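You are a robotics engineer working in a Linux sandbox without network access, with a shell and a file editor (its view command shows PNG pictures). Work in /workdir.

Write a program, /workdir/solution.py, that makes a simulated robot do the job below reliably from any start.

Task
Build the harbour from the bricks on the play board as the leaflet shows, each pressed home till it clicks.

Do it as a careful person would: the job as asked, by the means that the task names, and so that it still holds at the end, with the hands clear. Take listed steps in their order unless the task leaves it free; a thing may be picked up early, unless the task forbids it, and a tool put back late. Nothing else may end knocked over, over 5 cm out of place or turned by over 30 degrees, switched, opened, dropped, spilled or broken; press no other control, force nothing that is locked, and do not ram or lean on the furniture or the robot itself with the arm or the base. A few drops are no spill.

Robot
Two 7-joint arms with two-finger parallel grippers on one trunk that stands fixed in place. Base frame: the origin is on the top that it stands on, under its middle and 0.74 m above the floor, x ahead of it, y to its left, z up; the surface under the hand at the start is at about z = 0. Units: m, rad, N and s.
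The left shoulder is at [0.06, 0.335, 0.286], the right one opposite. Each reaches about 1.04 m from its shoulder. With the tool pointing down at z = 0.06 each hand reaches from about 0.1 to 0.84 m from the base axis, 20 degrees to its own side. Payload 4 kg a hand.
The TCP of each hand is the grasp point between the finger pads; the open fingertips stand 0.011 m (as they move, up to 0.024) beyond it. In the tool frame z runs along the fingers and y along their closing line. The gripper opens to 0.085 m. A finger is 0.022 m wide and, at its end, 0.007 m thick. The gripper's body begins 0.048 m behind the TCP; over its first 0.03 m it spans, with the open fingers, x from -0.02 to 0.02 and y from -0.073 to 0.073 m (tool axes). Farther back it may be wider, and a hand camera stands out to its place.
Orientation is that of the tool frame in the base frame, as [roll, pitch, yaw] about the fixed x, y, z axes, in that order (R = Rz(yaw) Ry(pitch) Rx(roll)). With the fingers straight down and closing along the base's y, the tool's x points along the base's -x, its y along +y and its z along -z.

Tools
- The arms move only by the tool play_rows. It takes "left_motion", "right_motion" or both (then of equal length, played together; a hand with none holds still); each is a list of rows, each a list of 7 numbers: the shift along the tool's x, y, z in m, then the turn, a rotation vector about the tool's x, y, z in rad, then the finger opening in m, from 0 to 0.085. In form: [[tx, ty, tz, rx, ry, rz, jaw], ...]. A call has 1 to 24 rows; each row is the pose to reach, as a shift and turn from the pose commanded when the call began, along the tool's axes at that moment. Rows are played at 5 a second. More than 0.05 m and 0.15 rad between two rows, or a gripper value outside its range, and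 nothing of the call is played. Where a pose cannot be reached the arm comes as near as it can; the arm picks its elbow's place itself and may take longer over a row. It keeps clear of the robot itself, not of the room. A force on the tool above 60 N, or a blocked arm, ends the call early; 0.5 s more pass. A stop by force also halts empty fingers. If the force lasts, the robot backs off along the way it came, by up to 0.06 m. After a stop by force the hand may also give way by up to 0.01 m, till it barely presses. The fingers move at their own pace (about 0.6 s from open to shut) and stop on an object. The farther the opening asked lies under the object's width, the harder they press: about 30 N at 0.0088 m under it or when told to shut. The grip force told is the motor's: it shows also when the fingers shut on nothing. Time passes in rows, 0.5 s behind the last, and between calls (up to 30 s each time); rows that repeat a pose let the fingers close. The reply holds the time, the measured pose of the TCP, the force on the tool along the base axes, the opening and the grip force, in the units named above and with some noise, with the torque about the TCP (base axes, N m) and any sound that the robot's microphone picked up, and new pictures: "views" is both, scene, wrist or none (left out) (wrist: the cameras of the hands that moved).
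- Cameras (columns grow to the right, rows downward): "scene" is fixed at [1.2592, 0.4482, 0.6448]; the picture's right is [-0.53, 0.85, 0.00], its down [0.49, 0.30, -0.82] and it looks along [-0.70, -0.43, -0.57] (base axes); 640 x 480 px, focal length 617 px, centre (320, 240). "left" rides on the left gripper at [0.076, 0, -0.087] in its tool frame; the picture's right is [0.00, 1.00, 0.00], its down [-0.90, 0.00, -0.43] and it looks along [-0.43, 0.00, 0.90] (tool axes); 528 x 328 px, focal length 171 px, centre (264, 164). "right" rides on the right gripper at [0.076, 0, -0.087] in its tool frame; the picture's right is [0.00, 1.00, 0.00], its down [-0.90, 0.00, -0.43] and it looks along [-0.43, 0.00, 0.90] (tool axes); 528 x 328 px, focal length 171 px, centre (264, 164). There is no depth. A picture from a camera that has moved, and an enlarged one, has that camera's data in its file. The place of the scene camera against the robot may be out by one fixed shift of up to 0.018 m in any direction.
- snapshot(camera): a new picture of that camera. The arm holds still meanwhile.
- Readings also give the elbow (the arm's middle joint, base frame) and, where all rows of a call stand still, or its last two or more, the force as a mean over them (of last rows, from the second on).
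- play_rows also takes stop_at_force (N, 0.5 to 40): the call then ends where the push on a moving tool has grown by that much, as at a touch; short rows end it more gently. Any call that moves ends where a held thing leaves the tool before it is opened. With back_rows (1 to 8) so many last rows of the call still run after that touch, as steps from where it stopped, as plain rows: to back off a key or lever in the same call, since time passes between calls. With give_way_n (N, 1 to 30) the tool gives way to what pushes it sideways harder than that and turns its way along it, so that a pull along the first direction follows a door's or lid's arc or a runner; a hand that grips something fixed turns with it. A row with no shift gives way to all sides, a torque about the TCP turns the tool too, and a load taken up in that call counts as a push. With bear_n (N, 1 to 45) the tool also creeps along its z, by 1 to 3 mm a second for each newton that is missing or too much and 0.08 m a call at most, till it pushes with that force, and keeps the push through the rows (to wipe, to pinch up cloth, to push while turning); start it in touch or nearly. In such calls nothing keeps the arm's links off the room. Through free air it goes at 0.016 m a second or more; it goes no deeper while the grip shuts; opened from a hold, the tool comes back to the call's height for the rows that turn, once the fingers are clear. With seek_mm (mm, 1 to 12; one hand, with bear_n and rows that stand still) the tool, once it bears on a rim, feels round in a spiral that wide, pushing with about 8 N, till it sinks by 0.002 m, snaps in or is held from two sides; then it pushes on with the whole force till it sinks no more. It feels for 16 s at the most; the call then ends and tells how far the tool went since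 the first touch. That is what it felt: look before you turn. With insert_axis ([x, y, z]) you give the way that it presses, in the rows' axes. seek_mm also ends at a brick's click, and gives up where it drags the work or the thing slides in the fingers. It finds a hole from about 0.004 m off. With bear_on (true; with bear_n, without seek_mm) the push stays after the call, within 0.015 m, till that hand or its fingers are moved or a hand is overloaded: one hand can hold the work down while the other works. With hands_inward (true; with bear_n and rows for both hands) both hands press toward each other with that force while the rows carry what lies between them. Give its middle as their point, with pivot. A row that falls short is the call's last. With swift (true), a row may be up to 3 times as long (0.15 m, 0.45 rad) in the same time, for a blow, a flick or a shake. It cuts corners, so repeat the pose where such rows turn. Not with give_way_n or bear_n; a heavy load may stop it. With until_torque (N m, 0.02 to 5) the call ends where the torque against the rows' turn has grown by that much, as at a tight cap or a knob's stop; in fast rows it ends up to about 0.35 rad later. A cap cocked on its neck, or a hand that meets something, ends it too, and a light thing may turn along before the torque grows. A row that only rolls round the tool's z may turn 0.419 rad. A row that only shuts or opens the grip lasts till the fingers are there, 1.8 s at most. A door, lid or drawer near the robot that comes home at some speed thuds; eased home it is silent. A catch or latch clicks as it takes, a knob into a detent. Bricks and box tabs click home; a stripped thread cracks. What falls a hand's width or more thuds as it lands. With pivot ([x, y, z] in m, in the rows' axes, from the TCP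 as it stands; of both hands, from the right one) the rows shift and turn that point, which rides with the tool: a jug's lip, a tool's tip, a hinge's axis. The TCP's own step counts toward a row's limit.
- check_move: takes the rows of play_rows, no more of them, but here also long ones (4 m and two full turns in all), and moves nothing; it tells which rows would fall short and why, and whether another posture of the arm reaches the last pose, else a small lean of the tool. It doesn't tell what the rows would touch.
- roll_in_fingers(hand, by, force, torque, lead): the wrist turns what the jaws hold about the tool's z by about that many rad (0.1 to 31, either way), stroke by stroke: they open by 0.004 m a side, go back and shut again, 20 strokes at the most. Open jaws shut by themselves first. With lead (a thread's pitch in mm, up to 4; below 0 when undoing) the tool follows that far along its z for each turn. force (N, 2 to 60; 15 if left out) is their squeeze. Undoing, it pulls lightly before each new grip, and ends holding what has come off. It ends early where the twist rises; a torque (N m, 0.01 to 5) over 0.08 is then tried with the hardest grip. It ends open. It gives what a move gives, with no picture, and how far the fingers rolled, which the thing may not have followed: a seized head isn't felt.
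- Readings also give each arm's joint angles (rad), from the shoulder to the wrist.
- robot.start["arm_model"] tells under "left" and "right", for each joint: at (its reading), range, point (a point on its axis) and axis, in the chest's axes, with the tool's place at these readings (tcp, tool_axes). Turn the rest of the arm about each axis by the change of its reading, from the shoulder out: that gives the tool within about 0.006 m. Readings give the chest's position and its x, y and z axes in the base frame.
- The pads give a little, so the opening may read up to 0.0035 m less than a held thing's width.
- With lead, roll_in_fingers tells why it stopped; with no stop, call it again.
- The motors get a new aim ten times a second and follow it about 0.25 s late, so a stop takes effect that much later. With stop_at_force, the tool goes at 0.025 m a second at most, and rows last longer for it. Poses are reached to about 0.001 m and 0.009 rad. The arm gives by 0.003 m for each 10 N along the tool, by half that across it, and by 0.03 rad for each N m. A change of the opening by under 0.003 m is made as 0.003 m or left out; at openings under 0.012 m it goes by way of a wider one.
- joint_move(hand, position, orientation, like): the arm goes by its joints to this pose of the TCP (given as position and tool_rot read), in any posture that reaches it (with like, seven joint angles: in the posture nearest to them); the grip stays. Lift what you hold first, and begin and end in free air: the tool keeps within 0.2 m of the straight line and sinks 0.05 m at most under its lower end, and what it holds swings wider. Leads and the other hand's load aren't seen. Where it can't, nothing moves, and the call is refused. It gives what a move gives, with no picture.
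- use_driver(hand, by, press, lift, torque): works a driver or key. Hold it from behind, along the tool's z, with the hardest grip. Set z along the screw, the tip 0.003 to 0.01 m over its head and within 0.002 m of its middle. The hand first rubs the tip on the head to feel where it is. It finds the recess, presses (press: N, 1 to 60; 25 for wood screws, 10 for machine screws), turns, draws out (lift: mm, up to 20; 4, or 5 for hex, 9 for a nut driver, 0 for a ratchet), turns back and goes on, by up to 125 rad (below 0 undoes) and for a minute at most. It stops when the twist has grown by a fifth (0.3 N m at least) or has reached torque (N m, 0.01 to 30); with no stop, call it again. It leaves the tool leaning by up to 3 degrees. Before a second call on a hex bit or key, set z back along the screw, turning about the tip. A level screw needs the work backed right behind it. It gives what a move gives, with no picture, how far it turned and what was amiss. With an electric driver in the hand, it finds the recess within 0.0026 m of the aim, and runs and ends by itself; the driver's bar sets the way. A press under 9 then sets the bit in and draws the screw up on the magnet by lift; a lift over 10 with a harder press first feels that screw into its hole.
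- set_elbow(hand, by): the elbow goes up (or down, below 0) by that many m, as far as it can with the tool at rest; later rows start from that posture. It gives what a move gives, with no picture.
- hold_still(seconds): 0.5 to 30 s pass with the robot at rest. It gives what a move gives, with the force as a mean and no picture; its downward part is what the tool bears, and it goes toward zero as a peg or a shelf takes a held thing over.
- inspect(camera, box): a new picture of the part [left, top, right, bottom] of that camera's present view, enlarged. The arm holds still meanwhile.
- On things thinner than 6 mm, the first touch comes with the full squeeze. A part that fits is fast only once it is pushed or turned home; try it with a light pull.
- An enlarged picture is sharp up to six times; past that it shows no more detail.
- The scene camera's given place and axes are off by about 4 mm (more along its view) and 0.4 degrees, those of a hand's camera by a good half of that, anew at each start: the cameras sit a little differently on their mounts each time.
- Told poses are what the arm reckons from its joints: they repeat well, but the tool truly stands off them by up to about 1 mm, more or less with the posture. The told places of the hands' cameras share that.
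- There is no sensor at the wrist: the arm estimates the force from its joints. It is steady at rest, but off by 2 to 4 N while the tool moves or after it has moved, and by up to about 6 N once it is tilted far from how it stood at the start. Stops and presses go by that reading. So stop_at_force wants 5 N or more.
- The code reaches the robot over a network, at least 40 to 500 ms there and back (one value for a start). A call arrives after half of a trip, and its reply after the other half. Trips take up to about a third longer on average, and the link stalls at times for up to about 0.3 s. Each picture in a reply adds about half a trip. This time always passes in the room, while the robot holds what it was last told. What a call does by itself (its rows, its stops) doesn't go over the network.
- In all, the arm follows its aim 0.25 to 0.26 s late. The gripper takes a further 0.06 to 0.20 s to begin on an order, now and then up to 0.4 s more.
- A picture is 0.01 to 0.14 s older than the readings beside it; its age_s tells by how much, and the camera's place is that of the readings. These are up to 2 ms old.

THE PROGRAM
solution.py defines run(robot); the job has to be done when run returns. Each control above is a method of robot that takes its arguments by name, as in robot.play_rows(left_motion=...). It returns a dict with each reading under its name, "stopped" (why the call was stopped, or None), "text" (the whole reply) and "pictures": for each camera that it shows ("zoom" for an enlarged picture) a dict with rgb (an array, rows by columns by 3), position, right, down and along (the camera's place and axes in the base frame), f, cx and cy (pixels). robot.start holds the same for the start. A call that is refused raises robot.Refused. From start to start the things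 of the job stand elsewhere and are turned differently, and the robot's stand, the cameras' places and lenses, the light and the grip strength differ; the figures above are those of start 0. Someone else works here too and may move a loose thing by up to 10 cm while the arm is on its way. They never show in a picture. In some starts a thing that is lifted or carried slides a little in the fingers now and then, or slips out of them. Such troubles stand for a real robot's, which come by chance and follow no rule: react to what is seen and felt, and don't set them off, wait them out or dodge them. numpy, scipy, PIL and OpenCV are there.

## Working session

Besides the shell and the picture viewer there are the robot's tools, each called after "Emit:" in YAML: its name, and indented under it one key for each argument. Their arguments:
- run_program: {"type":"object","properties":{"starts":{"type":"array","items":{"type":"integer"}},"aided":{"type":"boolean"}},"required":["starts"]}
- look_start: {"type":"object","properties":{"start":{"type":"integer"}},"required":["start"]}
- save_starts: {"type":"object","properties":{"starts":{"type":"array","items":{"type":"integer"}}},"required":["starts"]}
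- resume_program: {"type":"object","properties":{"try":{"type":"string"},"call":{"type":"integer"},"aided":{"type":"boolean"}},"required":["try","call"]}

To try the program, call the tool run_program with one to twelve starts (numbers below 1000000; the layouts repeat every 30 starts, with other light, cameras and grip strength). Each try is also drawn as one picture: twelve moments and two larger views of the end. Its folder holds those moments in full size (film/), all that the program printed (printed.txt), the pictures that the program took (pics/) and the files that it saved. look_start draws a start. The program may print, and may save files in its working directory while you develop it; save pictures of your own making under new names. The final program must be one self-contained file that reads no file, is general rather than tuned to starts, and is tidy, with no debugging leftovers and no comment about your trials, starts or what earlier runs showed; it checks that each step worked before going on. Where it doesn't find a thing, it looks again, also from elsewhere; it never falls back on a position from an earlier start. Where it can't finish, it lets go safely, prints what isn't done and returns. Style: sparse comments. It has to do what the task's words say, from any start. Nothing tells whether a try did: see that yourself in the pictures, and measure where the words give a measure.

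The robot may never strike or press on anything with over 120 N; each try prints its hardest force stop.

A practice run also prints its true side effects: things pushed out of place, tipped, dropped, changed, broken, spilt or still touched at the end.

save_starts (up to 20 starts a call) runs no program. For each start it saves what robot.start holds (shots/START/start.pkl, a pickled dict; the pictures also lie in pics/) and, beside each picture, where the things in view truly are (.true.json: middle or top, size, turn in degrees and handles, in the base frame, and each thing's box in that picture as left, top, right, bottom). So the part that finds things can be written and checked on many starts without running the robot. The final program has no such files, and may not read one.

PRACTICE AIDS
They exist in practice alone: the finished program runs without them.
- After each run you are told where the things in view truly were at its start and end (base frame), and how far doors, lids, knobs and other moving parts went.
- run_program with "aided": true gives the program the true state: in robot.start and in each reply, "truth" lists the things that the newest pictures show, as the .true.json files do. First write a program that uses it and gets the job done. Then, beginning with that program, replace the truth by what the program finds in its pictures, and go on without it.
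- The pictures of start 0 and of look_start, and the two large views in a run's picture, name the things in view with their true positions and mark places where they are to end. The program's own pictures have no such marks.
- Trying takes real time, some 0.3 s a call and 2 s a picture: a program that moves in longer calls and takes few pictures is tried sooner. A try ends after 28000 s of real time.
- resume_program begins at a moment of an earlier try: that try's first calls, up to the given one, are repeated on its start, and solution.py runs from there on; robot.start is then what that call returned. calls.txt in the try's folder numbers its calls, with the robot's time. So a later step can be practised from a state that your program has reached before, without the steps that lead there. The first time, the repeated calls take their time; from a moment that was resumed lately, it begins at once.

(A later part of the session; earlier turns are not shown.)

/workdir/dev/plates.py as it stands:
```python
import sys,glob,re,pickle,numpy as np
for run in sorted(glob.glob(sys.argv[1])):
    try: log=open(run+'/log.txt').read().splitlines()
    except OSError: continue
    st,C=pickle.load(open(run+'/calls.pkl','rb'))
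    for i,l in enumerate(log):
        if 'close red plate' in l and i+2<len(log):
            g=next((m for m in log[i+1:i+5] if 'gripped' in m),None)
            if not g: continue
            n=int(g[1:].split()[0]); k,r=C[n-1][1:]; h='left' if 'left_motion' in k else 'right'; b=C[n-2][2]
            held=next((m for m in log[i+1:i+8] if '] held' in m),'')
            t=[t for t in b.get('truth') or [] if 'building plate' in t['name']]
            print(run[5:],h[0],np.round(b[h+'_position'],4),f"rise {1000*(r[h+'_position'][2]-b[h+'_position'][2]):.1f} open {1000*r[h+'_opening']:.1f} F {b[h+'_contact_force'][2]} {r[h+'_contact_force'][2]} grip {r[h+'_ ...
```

```bash
cd /workdir; export OMP_NUM_THREADS=1; cat src/a_geom.py; python3 dev/plates.py 'runs/017_*'; python3 dev/plates.py 'runs/013_*'
```

```text
"""Builds the brick harbour of the leaflet with two arms and their hand cameras."""
from collections import Counter
from contextlib import suppress
from dataclasses import dataclass
from functools import lru_cache
from itertools import product

import cv2
import numpy as np
from numpy.lib.stride_tricks import sliding_window_view
from scipy.spatial import ConvexHull
from scipy.spatial.transform import Rotation

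MM = 0.001
DEG = np.pi / 180
X, Y, Z = np.eye(3)
PITCH = 16 * MM
COURSE = 19.2 * MM
THIN = 6.4 * MM
STUD_HEIGHT = 4.2 * MM
STUD_RADIUS = 4.65 * MM
HOLE_RADIUS = 2.9 * MM
PLAY = 0.27 * MM
WALL = 2.9 * MM
SLOPE_LIP = 7.2 * MM
BOARD_TOP = 9 * MM

# The leaflet's steps: colour, shape, first column, first row, course, half turns.
DESIGN = (
    ('grey', '2x4', 0, 0, 0, 0), ('grey', '2x4', 4, 0, 0, 0), ('grey', '2x4', 8, 0, 0, 0),
    ('red', '2x4', 0, 0, 1, 0), ('yellow', '2x4', 4, 0, 1, 0), ('white', 'round', 10, 0, 1, 0),
    ('red', '2x4', 0, 0, 2, 0), ('red', 'round', 10, 0, 2, 0),
    ('green', 'slope', 4, 0, 2, 1), ('green', 'slope', 6, 0, 2, 0),
    ('black', 'slope', 0, 0, 3, 1), ('black', 'slope', 2, 0, 3, 0), ('white', 'round', 10, 0, 3, 0),
    ('yellow', '2x2', 10, 0, 4, 0), ('red', 'plate', 10, 0, 5, 0),
    ('orange', '2x6', 1, 5, 0, 0), ('green', 'round', 10, 5, 0, 0),
    ('white', '2x2', 2, 5, 1, 0), ('white', 'slope', 4, 5, 1, 0),
    ('black', 'round', 2, 5, 2, 0))


# ---------------------------------------------------------------- geometry

def unit(v):
    return v / (np.linalg.norm(v, axis=-1, keepdims=True) + 1e-12)


def wrap(a):
    return (a + np.pi) % (2 * np.pi) - np.pi


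def turn(vector):
    return cv2.Rodrigues(np.asarray(vector, float))[0]


def rotvec(R):
    return Rotation.from_matrix(R[:3, :3]).as_rotvec()


def frame(R=None, p=(0, 0, 0)):
    T = np.eye(4)
    if R is not None:
        T[:3, :3] = R
    T[:3, 3] = p
    return T


def inverse(T):
    return frame(T[:3, :3].T, -T[:3, :3].T @ T[:3, 3])


def apply(T, points):
    return np.asarray(points) @ T[:3, :3].T + T[:3, 3]


def shifted(T, by):
    return frame(T[:3, :3], T[:3, 3] + by)


def pointing_down(yaw):
    return turn(yaw * Z) @ np.diag([1.0, -1, -1])


def heading(T):
    return np.arctan2(T[1, 0], T[0, 0])


def tilt(T):
    return np.arccos(np.clip(T[2, 2], -1, 1))


def box(*spans):
    return np.array(list(product(*spans)), float)


def plane_grid(xs, ys, z):
    x, y = np.meshgrid(xs, ys)
    return np.stack([x, y, np.full_like(x, z)], -1)


def circle(n):
    a = (np.arange(n) + 0.5) * 2 * np.pi / n
    return np.c_[np.cos(a), np.sin(a), np.zeros(n)]


class Solid:
    """A convex body."""

    def __init__(self, corners, planes=None):
        self.corners = corners
        if planes is None:
            planes = ConvexHull(corners).equations
            planes = planes[np.unique(planes.round(5) + 0.0, axis=0, return_index=True)[1]]
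        self.planes = planes

    def moved(self, T):
        return Solid(apply(T, self.corners), self.planes @ inverse(T))

    def distance(self, points):
        return (points @ self.planes[:, :3].T + self.planes[:, 3]).max(-1)

    def hides(self, points, eye, grow):
        a = points @ self.planes[:, :3].T + self.planes[:, 3] - grow
        b = self.planes[:, :3] @ eye + self.planes[:, 3] - grow
        t = a / (a - b + 1e-15)
        enter = np.where(a > 0, np.where(b > 0, 2, t), 0).max(1)
        return enter < np.where((b > 0) & (a <= 0), t, 1).min(1)


# ---------------------------------------------------------------- shapes

EDGE, SMOOTH, RIM, HOLE = range(4)


class Model:
    """Solids and studs, with samples of their edges: point, direction, both face normals, kind, length."""

    def __init__(self, solids, studs, samples):
        self.solids, self.studs, self.samples = solids, studs, samples
        self.corners = np.vstack([s.corners for s in solids])
        self.centre = (self.corners.min(0) + self.corners.max(0)) / 2
        self.radius = np.linalg.norm(self.corners - self.centre, axis=1).max()
        tips = studs[:, None] + STUD_RADIUS * circle(8) + STUD_HEIGHT * Z
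        self.outline = np.vstack([self.corners, tips.reshape(-1, 3)])

    def moved(self, T):
        s = self.samples.copy()
        s[:, :12] = (s[:, :12].reshape(-1, 4, 3) @ T[:3, :3].T).reshape(-1, 12)
        s[:, :3] += T[:3, 3]
        return Model([b.moved(T) for b in self.solids], apply(T, self.studs), s)

    def seen_from(self, eye):
        """The samples in sight, and which of them lie on the silhouette."""
        s = self.samples
        ray = unit(eye - s[:, :3])
        a, b, kind = (ray * s[:, 6:9]).sum(1), (ray * s[:, 9:12]).sum(1), s[:, 12]
        contour = a * b < 0
        keep = np.where(kind == HOLE, a > 0.3, np.where(kind == SMOOTH, contour, np.maximum(a, b) > 0))
        if len(self.solids) > 1 or eye[2] < self.corners[:, 2].max():
            for solid in self.solids:
                keep[keep] = ~solid.hides(s[keep, :3], eye, -0.3 * MM)
        body = np.flatnonzero(keep & (kind <= SMOOTH))
        if len(self.studs) and len(body):
            start = s[body, None, :3] - self.studs
            way = (eye - s[body, :3])[:, None]
            ends = np.stack([-start[..., 2], STUD_HEIGHT - start[..., 2]]) / (way[..., 2] + 1e-12)
            low, high = ends.min(0).clip(0, 1), ends.max(0).clip(0, 1)
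            t = (-(start * way)[..., :2].sum(-1) / ((way[..., :2] ** 2).sum(-1) + 1e-12)).clip(low, high)
            miss = np.linalg.norm((start + t[..., None] * way)[..., :2], axis=-1)
            keep[body] = ~((miss < STUD_RADIUS) & (high > low)).any(1)
        return s[keep], (contour & (kind <= SMOOTH))[keep]


def edge_samples(solid, spacing):
    on = np.abs(solid.corners @ solid.planes[:, :3].T + solid.planes[:, 3]) < 1e-6
    rows = []
    for i, j in zip(*np.nonzero(np.triu(on.astype(int) @ on.T >= 2, 1))):
        a, b = solid.corners[[i, j]]
        n1, n2 = solid.planes[on[i] & on[j]][:2, :3]
        length = np.linalg.norm(b - a)
        count = max(1, round(length / spacing))
        for t in (np.arange(count) + 0.5) / count:
            rows.append([*(a + t * (b - a)), *unit(b - a), *n1, *n2, SMOOTH if n1 @ n2 > 0.95 else EDGE,
                         length / count])
    return np.array(rows)


def stud_samples(studs, count):
    rows = []
    for stud, out in product(studs, circle(count)):
        along = [-out[1], out[0], 0]
        for radius, kind, share in ((STUD_RADIUS, RIM, 0.5), (HOLE_RADIUS, HOLE, 1.5)):
            rows.append([*(stud + STUD_HEIGHT * Z + radius * out), *along, *Z, *out, kind,
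                         share * 2 * np.pi * radius / count])
    return np.array(rows).reshape(-1, 14)


def underside_samples(solid, nx, spacing):
    """The inner edge of the wall and the rings of the tubes; the hollow between them is darker."""
    walls = solid.planes[np.abs(solid.planes[:, 2]) < 1e-6]
    rows = []
    for sample in edge_samples(solid, spacing):
        if abs(sample[2]) < 1e-6:
            out = walls[(walls @ (*sample[:3], 1)).argmax(), :3]
            point = sample[:3] - WALL * out
            if (walls @ (*point, 1)).max() < 0.1 * MM - WALL:
                rows.append([*point, *sample[3:6], *-Z, *out, HOLE, sample[13]])
    tubes = (np.arange(nx - 1) - nx / 2 + 1) * PITCH
    for x, out, (radius, sense) in product(tubes, circle(12), ((4.9 * MM, 1), (6.4 * MM, -1))):
        rows.append([*(x * X + radius * out), -out[1], out[0], 0, *-Z, *(sense * out), HOLE, radius * np.pi / 12])
    return np.array(rows)


# studs along x, studs along y, height, quarter turns after which it looks the same
SHAPES = {'2x4': (4, 2, COURSE, 2), '2x6': (6, 2, COURSE, 2), '2x2': (2, 2, COURSE, 1),
          'round': (2, 2, COURSE, 1), 'slope': (2, 2, COURSE, 4), 'plate': (2, 2, THIN, 1),
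          'base': (12, 8, THIN, 2)}


@lru_cache(None)
def model_of(shape):
    """Origin in the middle of the underside; a slope falls towards +x."""
    nx, ny, height, _ = SHAPES[shape]
    a, b = nx * PITCH / 2 - PLAY, ny * PITCH / 2 - PLAY
    studs = box((np.arange(nx) - (nx - 1) / 2) * PITCH, (np.arange(ny) - (ny - 1) / 2) * PITCH, [height])
    corners = box((-a, a), (-b, b), (0, height))
    if shape == 'round':
        corners = np.vstack([a * circle(32), a * circle(32) + height * Z])
    elif shape == 'slope':
        corners = np.vstack([box((-a, a), (-b, b), [0]), box((-a, 0), (-b, b), [height]),
                             box([a], (-b, b), [SLOPE_LIP])])
        studs = studs[studs[:, 0] < 0]
    solid = Solid(corners)
    if shape == 'base':
        samples = edge_samples(solid, 3 * MM), stud_samples(studs, 8)
    else:
        samples = edge_samples(solid, 2.5 * MM), stud_samples(studs, 12), underside_samples(solid, nx, 2.5 * MM)
    return Model([solid], studs, np.vstack(samples))


def assembly(parts):
    """One model of several (shape, pose) parts, without the studs that are covered."""
    models = [model_of(shape).moved(T) for shape, T in parts]
    solids = [m.solids[0] for m in models]
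    samples = np.vstack([m.samples for m in models])
    studs = np.vstack([m.studs for m in models])
    for solid in solids:
        studs = studs[solid.distance(studs + 2 * MM * Z) > 0]
    return Model(solids, studs, samples)


@lru_cache(None)
def hull_of(shape):
    """A simple body round a brick and its studs."""
    model = model_of(shape)
    a, b, top = model.outline.max(0)
    if shape == 'round':
        ring = a / np.cos(np.pi / 8) * circle(8)
        return Solid(np.vstack([ring, ring + top * Z]))
    if shape == 'slope':
        return Solid(np.vstack([box((-a, a), (-b, b), [0]), box((-a, -3 * MM), (-b, b), [top]),
                                box([a], (-b, b), [SLOPE_LIP])]))
    return Solid(box((-a, a), (-b, b), (0, top)))


def facing_down(normal):
    """The least turn that makes a face's normal point down."""
    axis = np.cross(normal, -Z)
    return turn(np.arccos(np.clip(-normal[2], -1, 1)) * (unit(axis) if np.linalg.norm(axis) > 1e-6 else Y))


@lru_cache(None)
def lying_faces(shape):
    """The normals of the faces, other than the underside, that a brick can lie on."""
    if shape == 'slope':
        return -X, Y, -Y, unit(np.array([COURSE - SLOPE_LIP, 0, PITCH]))
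    return {'round': (X, unit(X + Y), Z), '2x2': (X, Z), 'plate': (X, Z)}.get(shape, (X, Y, Z))


@dataclass(eq=False)
class Brick:
    colour: str
    shape: str
    pose: np.ndarray
    support: float = 1.0

    def __str__(self):
        return f'{self.colour} {self.shape}'

    @property
    def kind(self):
        return self.colour, self.shape

    @property
    def model(self):
        return model_of(self.shape)

    @property
    def centre(self):
        return apply(self.pose, self.model.centre)

    @property
    def body(self):
        return self.model.solids[0].moved(self.pose)

    @property
    def hull(self):
        return hull_of(self.shape).moved(self.pose)

    def moved(self, T):
        return Brick(self.colour, self.shape, T @ self.pose, self.support)


def seats():
    """The bricks of the harbour in the order of building, in the frame of the base plate."""
    return [Brick(colour, shape, frame(turn(halves * np.pi * Z), (
        (column + SHAPES[shape][0] / 2 - 6) * PITCH, (3 - row) * PITCH, THIN + course * COURSE)))
        for colour, shape, column, row, course, halves in DESIGN]


# ---------------------------------------------------------------- the gripper

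WIDE_OPEN = 85 * MM
WRIST = 310 * MM


def fingertip(opening):
    """How far the fingertips stand beyond the TCP."""
    return np.sqrt((57.1 * MM) ** 2 - (opening / 2 - 4.9 * MM) ** 2) - 32 * MM


@lru_cache(None)
def fingers(millimetres):
    half, tip = millimetres / 2, fingertip(millimetres * MM) / MM
    parts = [box((-11, 11), (half, half + 7.5), (tip - 38, tip)),
             box((-8, 8), (half, half + 13.5), (tip - 40, tip - 6)),
             np.vstack([box((-15, 15), (half, half + 16), [tip - 37]), box((-8, 8), [half + 33], [tip - 42]),
                        box((-8, 8), [63 + 0.26 * half], [-62 - 0.4 * half])]),
             np.vstack([box((-20, 20), (half - 1, half + 14), [tip - 43]), box((-20, 20), [6], [-66]),
                        box((-8, 8), [63 + 0.26 * half], [-80 - 0.4 * half, -62 - 0.4 * half])])]
    return [Solid(corners * (MM, side * MM, MM)) for corners in parts for side in (1, -1)]


PALM = Solid(box((-20, 20), (-40, 40), (-95, -62)) * MM)
HOUSING = [Solid(corners * MM) for corners in (
    np.vstack([41 * circle(8) - 90 * Z, 41 * circle(8) - 170 * Z]),
    np.vstack([43 * circle(8) - 170 * Z, 52 * circle(8) - 350 * Z]),
    box((30, 97), (-15, 15), (-125, -78)),
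    box((-57, -30), (-20, 20), (-120, -76)),
    box((30, 76), (-47, 47), (-175, -122)))]


@lru_cache(None)
def pad_marks():
    """The light flanks of the open pads, and the far edges of their rubber, in the tool frame."""
    rows = []
    for side in (1, -1):
        a, b, c, d, e, f = np.array([[10.7, 44.35, 7.9], [10.7, 49.6, 7.9], [10.7, 49.6, -26.5], [10.7, 44.35, -26.5],
                                     [-11.3, 42.85, 3], [-11.3, 42.85, -26.5]]) * (MM, side * MM, MM)
        for p, q, normal, kind in ((a, b, Z, EDGE), (b, c, -side * Y, HOLE), (c, d, Z, HOLE),
                                   (d, a, side * Y, HOLE), (e, f, -side * Y, EDGE)):
            rows += [[*(p + t * (q - p)), *unit(q - p), *X, *normal, kind, 2.5 * MM]
                     for t in np.linspace(0.15, 0.85, 8)]
    return Model([Solid(box((-MM, MM), (-MM, MM), (-MM, MM)))], np.zeros((0, 3)), np.array(rows))
017_start31 r [ 0.6344 -0.2609  0.0338] rise -0.1 open 31.6 F 2.6 2.7 grip 28.1 (0.014, 0) 0.83 [-0.033 0.053 0.833] [-0.29
017_start32 r [ 0.5294 -0.206   0.034 ] rise 0.2 open 31.6 F -1.7 -1.7 grip 29.9 (0.014, 0) 0.86 [-0.875 0.031 -0.245] [
017_start41 r [ 0.4232 -0.3773  0.0358] rise -0.1 open 31.6 F 0.0 0.1 grip 24.3 (0.014, 0) 0.86 [ 0. 0.5 -1.
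017_start48 r [ 0.6124 -0.3324  0.0341] rise 0.5 open 31.7 F 2.8 2.8 grip 30.4 (0.014, 0) 0.85 [-0.587 0.018 -0.467] [-0.0
017_start49 r [ 0.4129 -0.4298  0.0343] rise 0.4 open 31.7 F -0.3 -0.4 grip 30.0 (0.014, 0) 0.83 [ 0.021 0.628 -0.348]
017_start50 l [0.6927 0.2794 0.0351] rise 0.0 open 31.7 F 0.9 0.4 grip 36.2 (0.014, 0) 0.88 [-0.3 0. -1.3] [
017_start51 r [ 0.5219 -0.3105  0.0351] rise -0.1 open 31.5 F 0.6 0.8 grip 43.7 (0.014, 0) 0.87 [ 0.011 0.077 -0.697]
017_start52 r [ 0.548  -0.1539  0.035 ] rise 0.0 open 31.6 F 0.3 0.8 grip 28.9 (0.014, 0) 0.87 [-1.1 0. -1.3] [
017_start53 r [ 0.6118 -0.2829  0.0336] rise 0.4 open 31.6 F 3.1 2.9 grip 35.7 (0.014, 0) 0.82 [-0.172 0.02 -0.232] [-0.04
017_start55 l [ 0.5128 -0.1712  0.0346] rise 3.3 open 25.1 F 0.3 4.2 grip 42.2 (0.014, 0) 
017_start55 l [ 0.5097 -0.1736  0.0347] rise 2.9 open 25.1 F 1.7 3.1 grip 41.4 (0.014, 0) 
017_start55 l [ 0.5109 -0.173   0.0342] rise 3.1 open 28.8 F 0.1 2.8 grip 42.0 (0.014, 0) 0.8 [-0.7 -1.1 -3.3] [
017_start55 r [ 0.4667 -0.0654  0.0395] rise -0.2 open 31.6 F 1.8 1.8 grip 41.8 (0.014, 180) 0.88 [-0.539 0.023 0.32 ]
017_start55 l [0.4851 0.0413 0.0361] rise -0.1 open 31.6 F -2.2 -2.1 grip 41.1 (0.014, 180) 0.8 [-0.77 0.087 -0.285] [-0.201
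017_start55 l [0.5828 0.2221 0.0423] rise 0.3 open 31.6 F 2.0 2.1 grip 41.5 (0.025, 90) 0.88 [0.116 0.035 0.555] [-0.063
017_start55 l [0.5902 0.2343 0.0338] rise 1.0 open 31.6 F 0.2 -0.1 grip 41.9 (0.014, 0) 0.89 [-0. 0.8 -1.7] [
017_start58 r [ 0.6766 -0.2152  0.034 ] rise -0.1 open 31.7 F 0.3 0.2 grip 30.1 (0.013, 25) 0.86 [ 0.028 0.244 -0.618]
017_start59 r [ 0.5682 -0.2102  0.0343] rise 0.5 open 31.6 F 0.2 0.3 grip 31.5 (0.014, 0) 0.87 [-0.015 0.614 -0.828] [-0.2
013_start0 r [ 0.7215 -0.396   0.0294] rise 0.4 open 31.6 F 0.4 0.4 grip 29.4 (0.01, 19) 0.89 [-0.02 0.344 -0.455] [
013_start10 r [ 0.7315 -0.1488  0.0358] rise 0.0 open 31.6 F -0.4 -0.3 grip 22.5 (0.012, 22) 0.82 [ 0.089 -0.865 -0.524]
013_start10 r [ 0.6326 -0.1463  0.0365] rise 3.5 open 25.2 F 1.5 3.8 grip 23.1 (0.014, 0) 
013_start10 r [ 0.6346 -0.1471  0.0375] rise 2.4 open 25.2 F 1.3 4.9 grip 22.3 (0.014, 0) 
013_start10 r [ 0.639  -0.149   0.0378] rise 2.1 open 25.2 F 0.9 2.6 grip 23.3 (0.014, 0) 
013_start10 r [ 0.6371 -0.1481  0.0381] rise 2.1 open 25.2 F 2.1 3.7 grip 23.3 (0.014, 0) 
013_start10 r [ 0.6387 -0.1482  0.038 ] rise 2.1 open 25.2 F 1.2 4.4 grip 22.8 (0.014, 0) 
013_start10 r [ 0.6406 -0.1492  0.0378] rise 1.8 open 25.6 F 0.9 3.7 grip 23.5 (0.014, 0) 0.82 [-1.3 -0.9 -2.9] [0.432
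013_start13 r [ 0.5191 -0.2535  0.0342] rise 0.4 open 31.6 F 1.1 1.2 grip 43.2 (0.014, 0) 0.83 [-0.807 0.02 -0.967] [-0.15
013_start14 r [ 0.4998 -0.3705  0.0343] rise 0.5 open 31.7 F 1.0 0.8 grip 24.5 (0.014, 0) 0.81 [-0.7 -0.1 -1.6] [
013_start15 r [ 0.4275 -0.3976  0.0323] rise 0.0 open 31.5 F 2.0 2.0 grip 29.6 (0.013, 21) 0.87 [-0.127 -0.165 -0.695] [0.0
013_start16 l [0.6587 0.1895 0.0333] rise 1.5 open 31.7 F 0.9 2.8 grip 31.6 (0.014, 0) 0.86 [ 0.2 1.2 -0.9]
013_start17 r [ 0.7293 -0.2044  0.0346] rise 0.3 open 31.6 F 0.4 0.4 grip 44.0 (0.013, 22) 0.84 [ 0.1 0.6 -1.3]
013_start17 r [ 0.6321 -0.1661  0.0348] rise 0.4 open 31.6 F -0.7 -0.6 grip 44.0 (0.014, 0) 0.85 [ 0. 0.6 -1.7]
013_start26 r [ 0.729  -0.3311  0.0339] rise -0.2 open 31.7 F -1.0 -0.8 grip 26.2 (0.013, 21) 0.86 [-0.2 0. -1. ]
013_start26 r [ 0.6092 -0.2261  0.0346] rise -0.1 open 31.7 F -2.1 -2.0 grip 25.5 (0.014, 0) 0.88 [ 0.008 0.691 -0.858]
013_start3 r [ 0.5302 -0.2312  0.0339] rise 0.2 open 31.7 F -0.2 -0.2 grip 27.8 (0.014, 0) 0.86 [-0.053 0.525 -0.229] [-0.4
013_start6 l [0.7695 0.1994 0.0325] rise -0.4 open 31.5 F -1.3 -1.3 grip 44.8 (0.011, 16) 0.87 [-0. 0.9 -1.2] [2.4
013_start6 l [0.5896 0.2683 0.034 ] rise -0.1 open 31.5 F 0.1 -1.0 grip 44.7 (0.014, 0) 0.86 [-0.054 -0.075 -0.681] [-0.
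013_start7 r [ 0.5598 -0.2678  0.0348] rise 0.2 open 31.6 F 0.8 0.1 grip 38.2 (0.014, 0) 0.86 [ 0.338 0.002 -0.837]
013_start9 r [ 0.5934 -0.1541  0.0347] rise 0.0 open 31.6 F 1.1 1.4 grip 33.6 (0.014, 0) 0.8 [-0.8 0. -1.3] [-0.03
```

```bash
cd /workdir; cat src/d_arm.py; cat dev/plates.py
```

```text
# ---------------------------------------------------------------- the arms

UPPER_ARM, FOREARM = 0.4208, 0.3143
NEAREST, FARTHEST = 0.265, 0.722
ROW_TURN = 0.14
UPRIGHT = [0.0, -0.1, 0.0, 1.8, 0.0, 1.5, 0.0]


def tool_yaw(T):
    return np.arctan2(T[1, 0] + T[0, 1], T[0, 0] - T[1, 1])


def lean(T):
    return np.pi - tilt(T)


def apart(A, B):
    """How far two poses differ, with a degree counted as a millimetre."""
    error = inverse(A) @ B
    return max(np.linalg.norm(error[:3, 3]), np.linalg.norm(rotvec(error)) / DEG * MM)


def backed(T, by):
    return shifted(T, -by * T[:3, 2])


def line(start, goal, step):
    """Poses from start to goal, no farther apart than a row may be."""
    way, spin = goal[:3, 3] - start[:3, 3], rotvec(inverse(start) @ goal)
    count = max(1, int(np.ceil(max(np.linalg.norm(way) / step, np.linalg.norm(spin) / ROW_TURN))))
    return [frame(start[:3, :3] @ turn(t * spin), start[:3, 3] + t * way) for t in np.arange(1, count + 1) / count]


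class Mishap(Exception):
    """A step did not work out."""


class Link:
    """The robot's controls; counts the bricks that were heard to click home, less those that popped off again."""

    def __init__(self, robot):
        self.robot, self.start, self.snapped = robot, robot.start, 0

    def call(self, control, **arguments):
        try:
            reply = getattr(self.robot, control)(**arguments)
        except self.robot.Refused as refusal:
            raise Mishap(f'{control} was refused ({refusal})') from refusal
        heard = str(reply.get('heard'))
        self.snapped += heard.count('click') - heard.count('pop')
        return reply


class Hand:
    """One arm with its gripper and its camera."""

    def __init__(self, link, name):
        self.link, self.name = link, name
        self.read(link.start)
        arm = link.start['arm_model'][name]
        self.shoulder = np.array([*arm['point'][0][:2], arm['point'][1][2]]) + link.start['chest position']
        self.sense = -np.sign(np.dot(arm['axis'][6], self.pose[:3, 2]))
        self.rest, self.shunned = self.drawn_in(0), []
        self.lens = View.of(link.start['pictures'][name])
        self.mount = inverse(self.pose) @ self.lens.pose
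        self.correction, self.gain = np.eye(4), np.ones(3)
        self.jaw = WIDE_OPEN

    def read(self, reply):
        def reading(key):
            return np.array(reply[f'{self.name}_{key}'], float)

        self.pose = frame(Rotation.from_euler('xyz', reading('tool_rot')).as_matrix(), reading('position'))
        self.force, self.opening = reading('contact_force'), float(reading('opening'))
        self.joints = reading('joint angles')

    def drawn_in(self, outward):
        """The tool's pose close to the shoulder, with the arm swung out to its own side by this angle."""
        R = pointing_down(outward * np.sign(self.shoulder[1]))
        return frame(R, self.shoulder * (1, 1, 0) + R @ (0.23, 0, -0.36))

    def wrist(self, T):
        return T[:3, 3] - WRIST * T[:3, 2] - self.shoulder

    def posture(self, T):
        """The wrist's distance from the shoulder, its bend and its twist, with the elbow up."""
        wrist = self.wrist(T)
        along, reach = unit(wrist), np.linalg.norm(wrist)
        span = np.clip(reach, 0.12, 0.734)
        foot = (UPPER_ARM ** 2 - FOREARM ** 2 + span ** 2) / (2 * span)
        rise = np.sqrt(UPPER_ARM ** 2 - foot ** 2) * unit(Z - along[2] * along)
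        forearm = unit((span - foot) * along - rise) @ T[:3, :3]
        return reach, np.arccos(forearm[2]), np.arctan2(forearm[1], forearm[0])

    def strain(self, T):
        """Near zero for an easy pose, more for one like those that have failed, infinite for one out of reach."""
        reach, bend, twist = self.posture(T)
        if not (NEAREST < reach < FARTHEST and 0.25 + 0.3 * lean(T) < bend < 1.95 and abs(twist) < 2.5):
            return np.inf
        failures = sum(np.linalg.norm((T - P)[:3, 3]) < 0.1 and np.linalg.norm((T - P)[:3, :3]) < 0.85
                       for P in self.shunned)
        stretch = max(0, reach - 0.68, 0.32 - reach) / 0.035
        return (twist / 2.5) ** 4 + stretch ** 2 + 6 * max(0, 0.5 - bend) + 7 * failures

    def within_reach(self, T, farthest=FARTHEST + 0.006):
        wrist = self.wrist(T)
        out = np.linalg.norm(wrist[:2])
        low, high = np.sqrt(np.maximum(np.array([NEAREST, farthest]) ** 2 - wrist[2] ** 2, 0.2 ** 2))
        return shifted(T, (np.clip(out, low, high) - out) * unit(wrist * (1, 1, 0)))

    def spin_to(self, goal):
        """The turn about the vertical that leads to the goal without passing the wrist's stop."""
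        here, there = (np.arctan2(*self.wrist(T)[1::-1]) for T in (self.pose, goal))
        about = self.posture(goal)[2] - self.sense * self.joints[6] + wrap(there - here)
        return about + wrap(tool_yaw(goal) - tool_yaw(self.pose) - about)

    def play(self, poses, **options):
        """Follows the poses; False if the motion was stopped."""
        base = self.pose
        for part in np.array_split(np.array(poses), -(-len(poses) // 21)):
            rows = [[*map(float, T[:3, 3]), *map(float, rotvec(T)), float(self.jaw)] for T in inverse(base) @ part]
            reply = self.link.call('play_rows', **{f'{self.name}_motion': rows}, **options)
            self.read(reply)
            if reply['stopped']:
                note('stopped', self.name, reply['stopped'], self.force)  #D
                return False
            base = part[-1]
        return True

    def follow(self, poses):
        """Follows a route; where the tool leans, by short parts between which the elbow is kept up."""
        if max(map(lean, poses)) < 25 * DEG:
            return self.play(poses)
        for start in range(0, len(poses), 6):
            if not self.play(line(self.pose, poses[start], 0.045) + poses[start + 1:start + 6]):
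                return False
            if self.wound_up:
                self.raise_elbow()
        return True

    def glide(self, goal, step=0.02, **options):
        return self.play(line(self.pose, goal, step), **options)

    def set_jaw(self, opening):
        self.jaw = opening
        self.play([self.pose])

    @property
    def wound_up(self):
        return abs(self.joints[2]) > 0.6

    def raise_elbow(self):
        before = self.joints  #D
        self.read(self.link.call('set_elbow', hand=self.name, by=0.3))
        note('elbow', self.name, before, self.joints)  #D

    def swing(self, T, like):
        angles = Rotation.from_matrix(T[:3, :3]).as_euler('xyz')
        self.read(self.link.call('joint_move', hand=self.name, position=T[:3, 3].tolist(), orientation=angles.tolist(),
                                 like=list(map(float, like))))

    def unwind(self):
        """Goes to the rest pose by the joints, with the elbow upright again."""
        if self.pose[2, 3] < 0.3:
            self.glide(self.within_reach(shifted(self.pose, (0.34 - self.pose[2, 3]) * Z)))
        with suppress(Mishap):
            return self.swing(self.rest, UPRIGHT)
        self.raise_elbow()
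        if self.joints[5] < 0:
            # A wrist that is bent the wrong way has to pass through its straight position.
            ahead = self.drawn_in(0)
            straight = ahead @ frame(None, -WRIST * Z) @ frame(turn(1.4 * Y)) @ frame(None, WRIST * Z)
            self.swing(straight, UPRIGHT[:5] + [0, 0])
            self.swing(ahead, UPRIGHT)
        note('unwound', self.name, self.joints, apart(self.pose, self.rest) / MM)  #D

    def press(self, home, most, insist):
        """Bears down towards a pose by steps, until a click or this force.

        After a click a light push stays on, so that the opening fingers do not prise the brick off.
        """
        idle, snapped = self.force, self.link.snapped
        out = unit(self.wrist(home) * (1, 1, 0))

        def sunk(T, by):
            # Under a push from below the arm yields outwards and pitches, which is made up for.
            return frame(turn(1.6 * by * np.cross(Z, out)) @ T[:3, :3], T[:3, 3] - by * (Z + 0.2 * out))

        touch = shifted(home, 3 * MM * Z)
        aim = sunk(touch, 7 * MM)
        self.play(line(self.pose, touch, 2 * MM) + line(touch, aim, 2 * MM))
        depth = aim[2, 3]
        for _ in range(7):
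            force, off = self.force - idle, (self.pose - home)[:3, 3]
            note('press', off / MM, force, rotvec(self.pose @ inverse(home)) @ np.c_[out, np.cross(Z, out)] / DEG, self.link.snapped - snapped)  #D
            perched = off[2] > 4.3 * MM and not insist
            if self.link.snapped > snapped or force[2] > most - 2 or off[2] < -3 * MM or perched:
                break
            give = np.clip((self.pose[2, 3] - depth) / max(force[2], 5), 0.3 * MM, 0.7 * MM)
            by, side = give * min(8, most - force[2]), force * (1, 1, 0)
            ease = 0.15 * MM * max(0, np.linalg.norm(side) - 2.5) * unit(side) - 0.4 * off * (1, 1, 0)
            depth -= by
            self.glide(shifted(sunk(self.pose, by), ease), 3 * MM)
        clicked = self.link.snapped > snapped
        self.glide(sunk(self.pose, min(0, depth - self.pose[2, 3] + 4 * MM * clicked)), 6 * MM)
        return clicked

    def fingers(self):
        return [solid.moved(self.pose) for solid in fingers(round(self.opening / MM)) + [PALM]]

    def picture(self, point=None, radius=None):
        """The camera's whole view, or an enlarged one that shows a ball round the point."""
        size = self.lens.size
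        if point is None:
            left, top, zoom = 0, 0, 1
        else:
            camera = View(self.lens.rgb, self.pose @ self.mount, self.lens.f, self.lens.centre)
            pixels = camera.project(point + radius * circle(8))
            low, high = pixels.min(0), pixels.max(0)
            zoom = np.clip((size / (high - low)).min(), 1, 6)
            left, top = np.clip((low + high - size / zoom) / 2, 0, size - size / zoom).astype(int)
        if zoom < 1.15:
            picture = self.link.call('snapshot', camera=self.name)['pictures'][self.name]
        else:
            width, height = (size / zoom).astype(int)
            corners = [int(v) for v in (left, top, left + width, top + height)]
            picture = self.link.call('inspect', camera=self.name, box=corners)['pictures']['zoom']
        view = View.of(picture)
        return View(view.rgb, self.pose @ self.correction @ self.mount, view.f, view.centre)

    def calibrate(self):
        """Finds how the camera truly sits from where it sees the open pads; False if they are not seen clearly."""
        view, marks = self.picture(apply(self.pose, (11 * MM, 0, -8 * MM)), 50 * MM), pad_marks()
        matcher = Matcher(view, np.zeros_like(view.usable), 28)
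        tries = [matcher.best(marks, shifted(self.pose, depth * view.pose[:3, 2]))[1]
                 for depth in np.arange(-12, 12.1, 0.8) * MM]
        fit = max((refine([view], marks, T, spread(0.01, 0.003), (3, 2, 2, 1.5, 1.5, 1.5), anchor=self.pose)
                   for T in tries), key=lambda f: f.evidence)
        if fit.support > 0.6:
            self.correction = inverse(fit.pose) @ self.pose @ self.correction
        note('calibrated', self.name, round(fit.support, 2), self.correction[:3, 3] / MM, rotvec(self.correction) / MM)  #D
        return fit.support > 0.75

    def trim(self, too_high):
        """Corrects the camera's place along its view, where it shows a known height wrongly."""
        excess = too_high - np.clip(too_high, -MM, MM)
        self.correction = shifted(self.correction, 0.4 * excess * self.mount[:3, 2])
import sys,glob,re,pickle,numpy as np
for run in sorted(glob.glob(sys.argv[1])):
    try: log=open(run+'/log.txt').read().splitlines()
    except OSError: continue
    st,C=pickle.load(open(run+'/calls.pkl','rb'))
    for i,l in enumerate(log):
        if 'close red plate' in l and i+2<len(log):
            g=next((m for m in log[i+1:i+5] if 'gripped' in m),None)
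            if not g: continue
            n=int(g[1:].split()[0]); k,r=C[n-1][1:]; h='left' if 'left_motion' in k else 'right'; b=C[n-2][2]
            held=next((m for m in log[i+1:i+8] if '] held' in m),'')
            t=[t for t in b.get('truth') or [] if 'building plate' in t['name']]
            print(run[5:],h[0],np.round(b[h+'_position'],4),f"rise {1000*(r[h+'_position'][2]-b[h+'_position'][2]):.1f} open {1000*r[h+'_opening']:.1f} F {b[h+'_contact_force'][2]} {r[h+'_contact_force'][2]} grip {r[h+'_finger_force']}",t and (t[0]['centre'][2],t[0]['tilt']),' '.join(held.split()[3:8])[:32])
```

```bash
cd /workdir/dev; cat ed.py; cat build.py; cat harness.py
```

```text
def sub(path,old,new,count=1):
    p='/workdir/src/'+path; s=open(p).read()
    assert old in s,(path,old[:70]); open(p,'w').write(s.replace(old,new,count))
def span(path,first,after,new):
    p='/workdir/src/'+path; s=open(p).read()
    a=s.index(first); b=s.index(after,a+1) if after else len(s)
    open(p,'w').write(s[:a]+new+s[b:])
import sys,glob
src=''.join(open(f).read() for f in sorted(glob.glob('/workdir/src/*.py')))
if 'final' in sys.argv:
    src=''.join(l for l in src.splitlines(True) if not l.rstrip().endswith('#D'))
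else:
    for a in sys.argv[1:]:
        src+='\n'+open(a).read()
    src+=open('/workdir/dev/harness.py').read()
open('/workdir/solution.py','w').write(src)
compile(src,'solution.py','exec'); print(len(src.splitlines()),'lines')


# ---- development harness
import pickle as _pickle, time as _time, traceback as _tb
np.set_printoptions(precision=3, suppress=True, linewidth=200)
_LOG, _CALLS = [], []
def note(*a):
    clock = next((c[2]['clock'] for c in _CALLS[::-1] if 'clock' in c[2]), 0)
    _LOG.append(f'[{len(_CALLS)} {clock:.0f}] ' + ' '.join(str(x.round(3 if np.abs(x).max() < 1 else 1)) if isinstance(x, np.ndarray) else str(x) for x in a))
_print = print
def print(*a):
    note('!!', *a)
class _Recorder:
    def __init__(s, robot): s._r = robot; s.start = robot.start; s.Refused = robot.Refused
    def __getattr__(s, name):
        def call(**k):
            try: r = getattr(s._r, name)(**k)
            except s.Refused as e:
                _CALLS.append((name, k, {'refused': str(e)})); note('REFUSED', e); raise
            lean = dict(r)
            if r.get('pictures'): lean['pictures'] = {n: {**p, 'rgb': None} for n, p in r['pictures'].items()}
            _CALLS.append((name, k, lean))
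            for row in r.get('text', '').splitlines():
                if 'heard' in row and 'click' not in row: note('SOUND', row)
            return r
        return call
_run = run
def run(robot):
    t0 = _time.time()
    try: _run(_Recorder(robot))
    except Exception:
        _LOG.append(_tb.format_exc()); _print(_tb.format_exc()[-700:])
    note('real', round(_time.time() - t0), 'cpu', round(_time.process_time()))
    _print([l for l in _LOG if '!!' in l][-1][:90] if any('!!' in l for l in _LOG) else '', _LOG[-1])
    open('log.txt', 'w').write('\n'.join(_LOG) + '\n')
    _pickle.dump((robot.start, _CALLS), open('calls.pkl', 'wb'))
```

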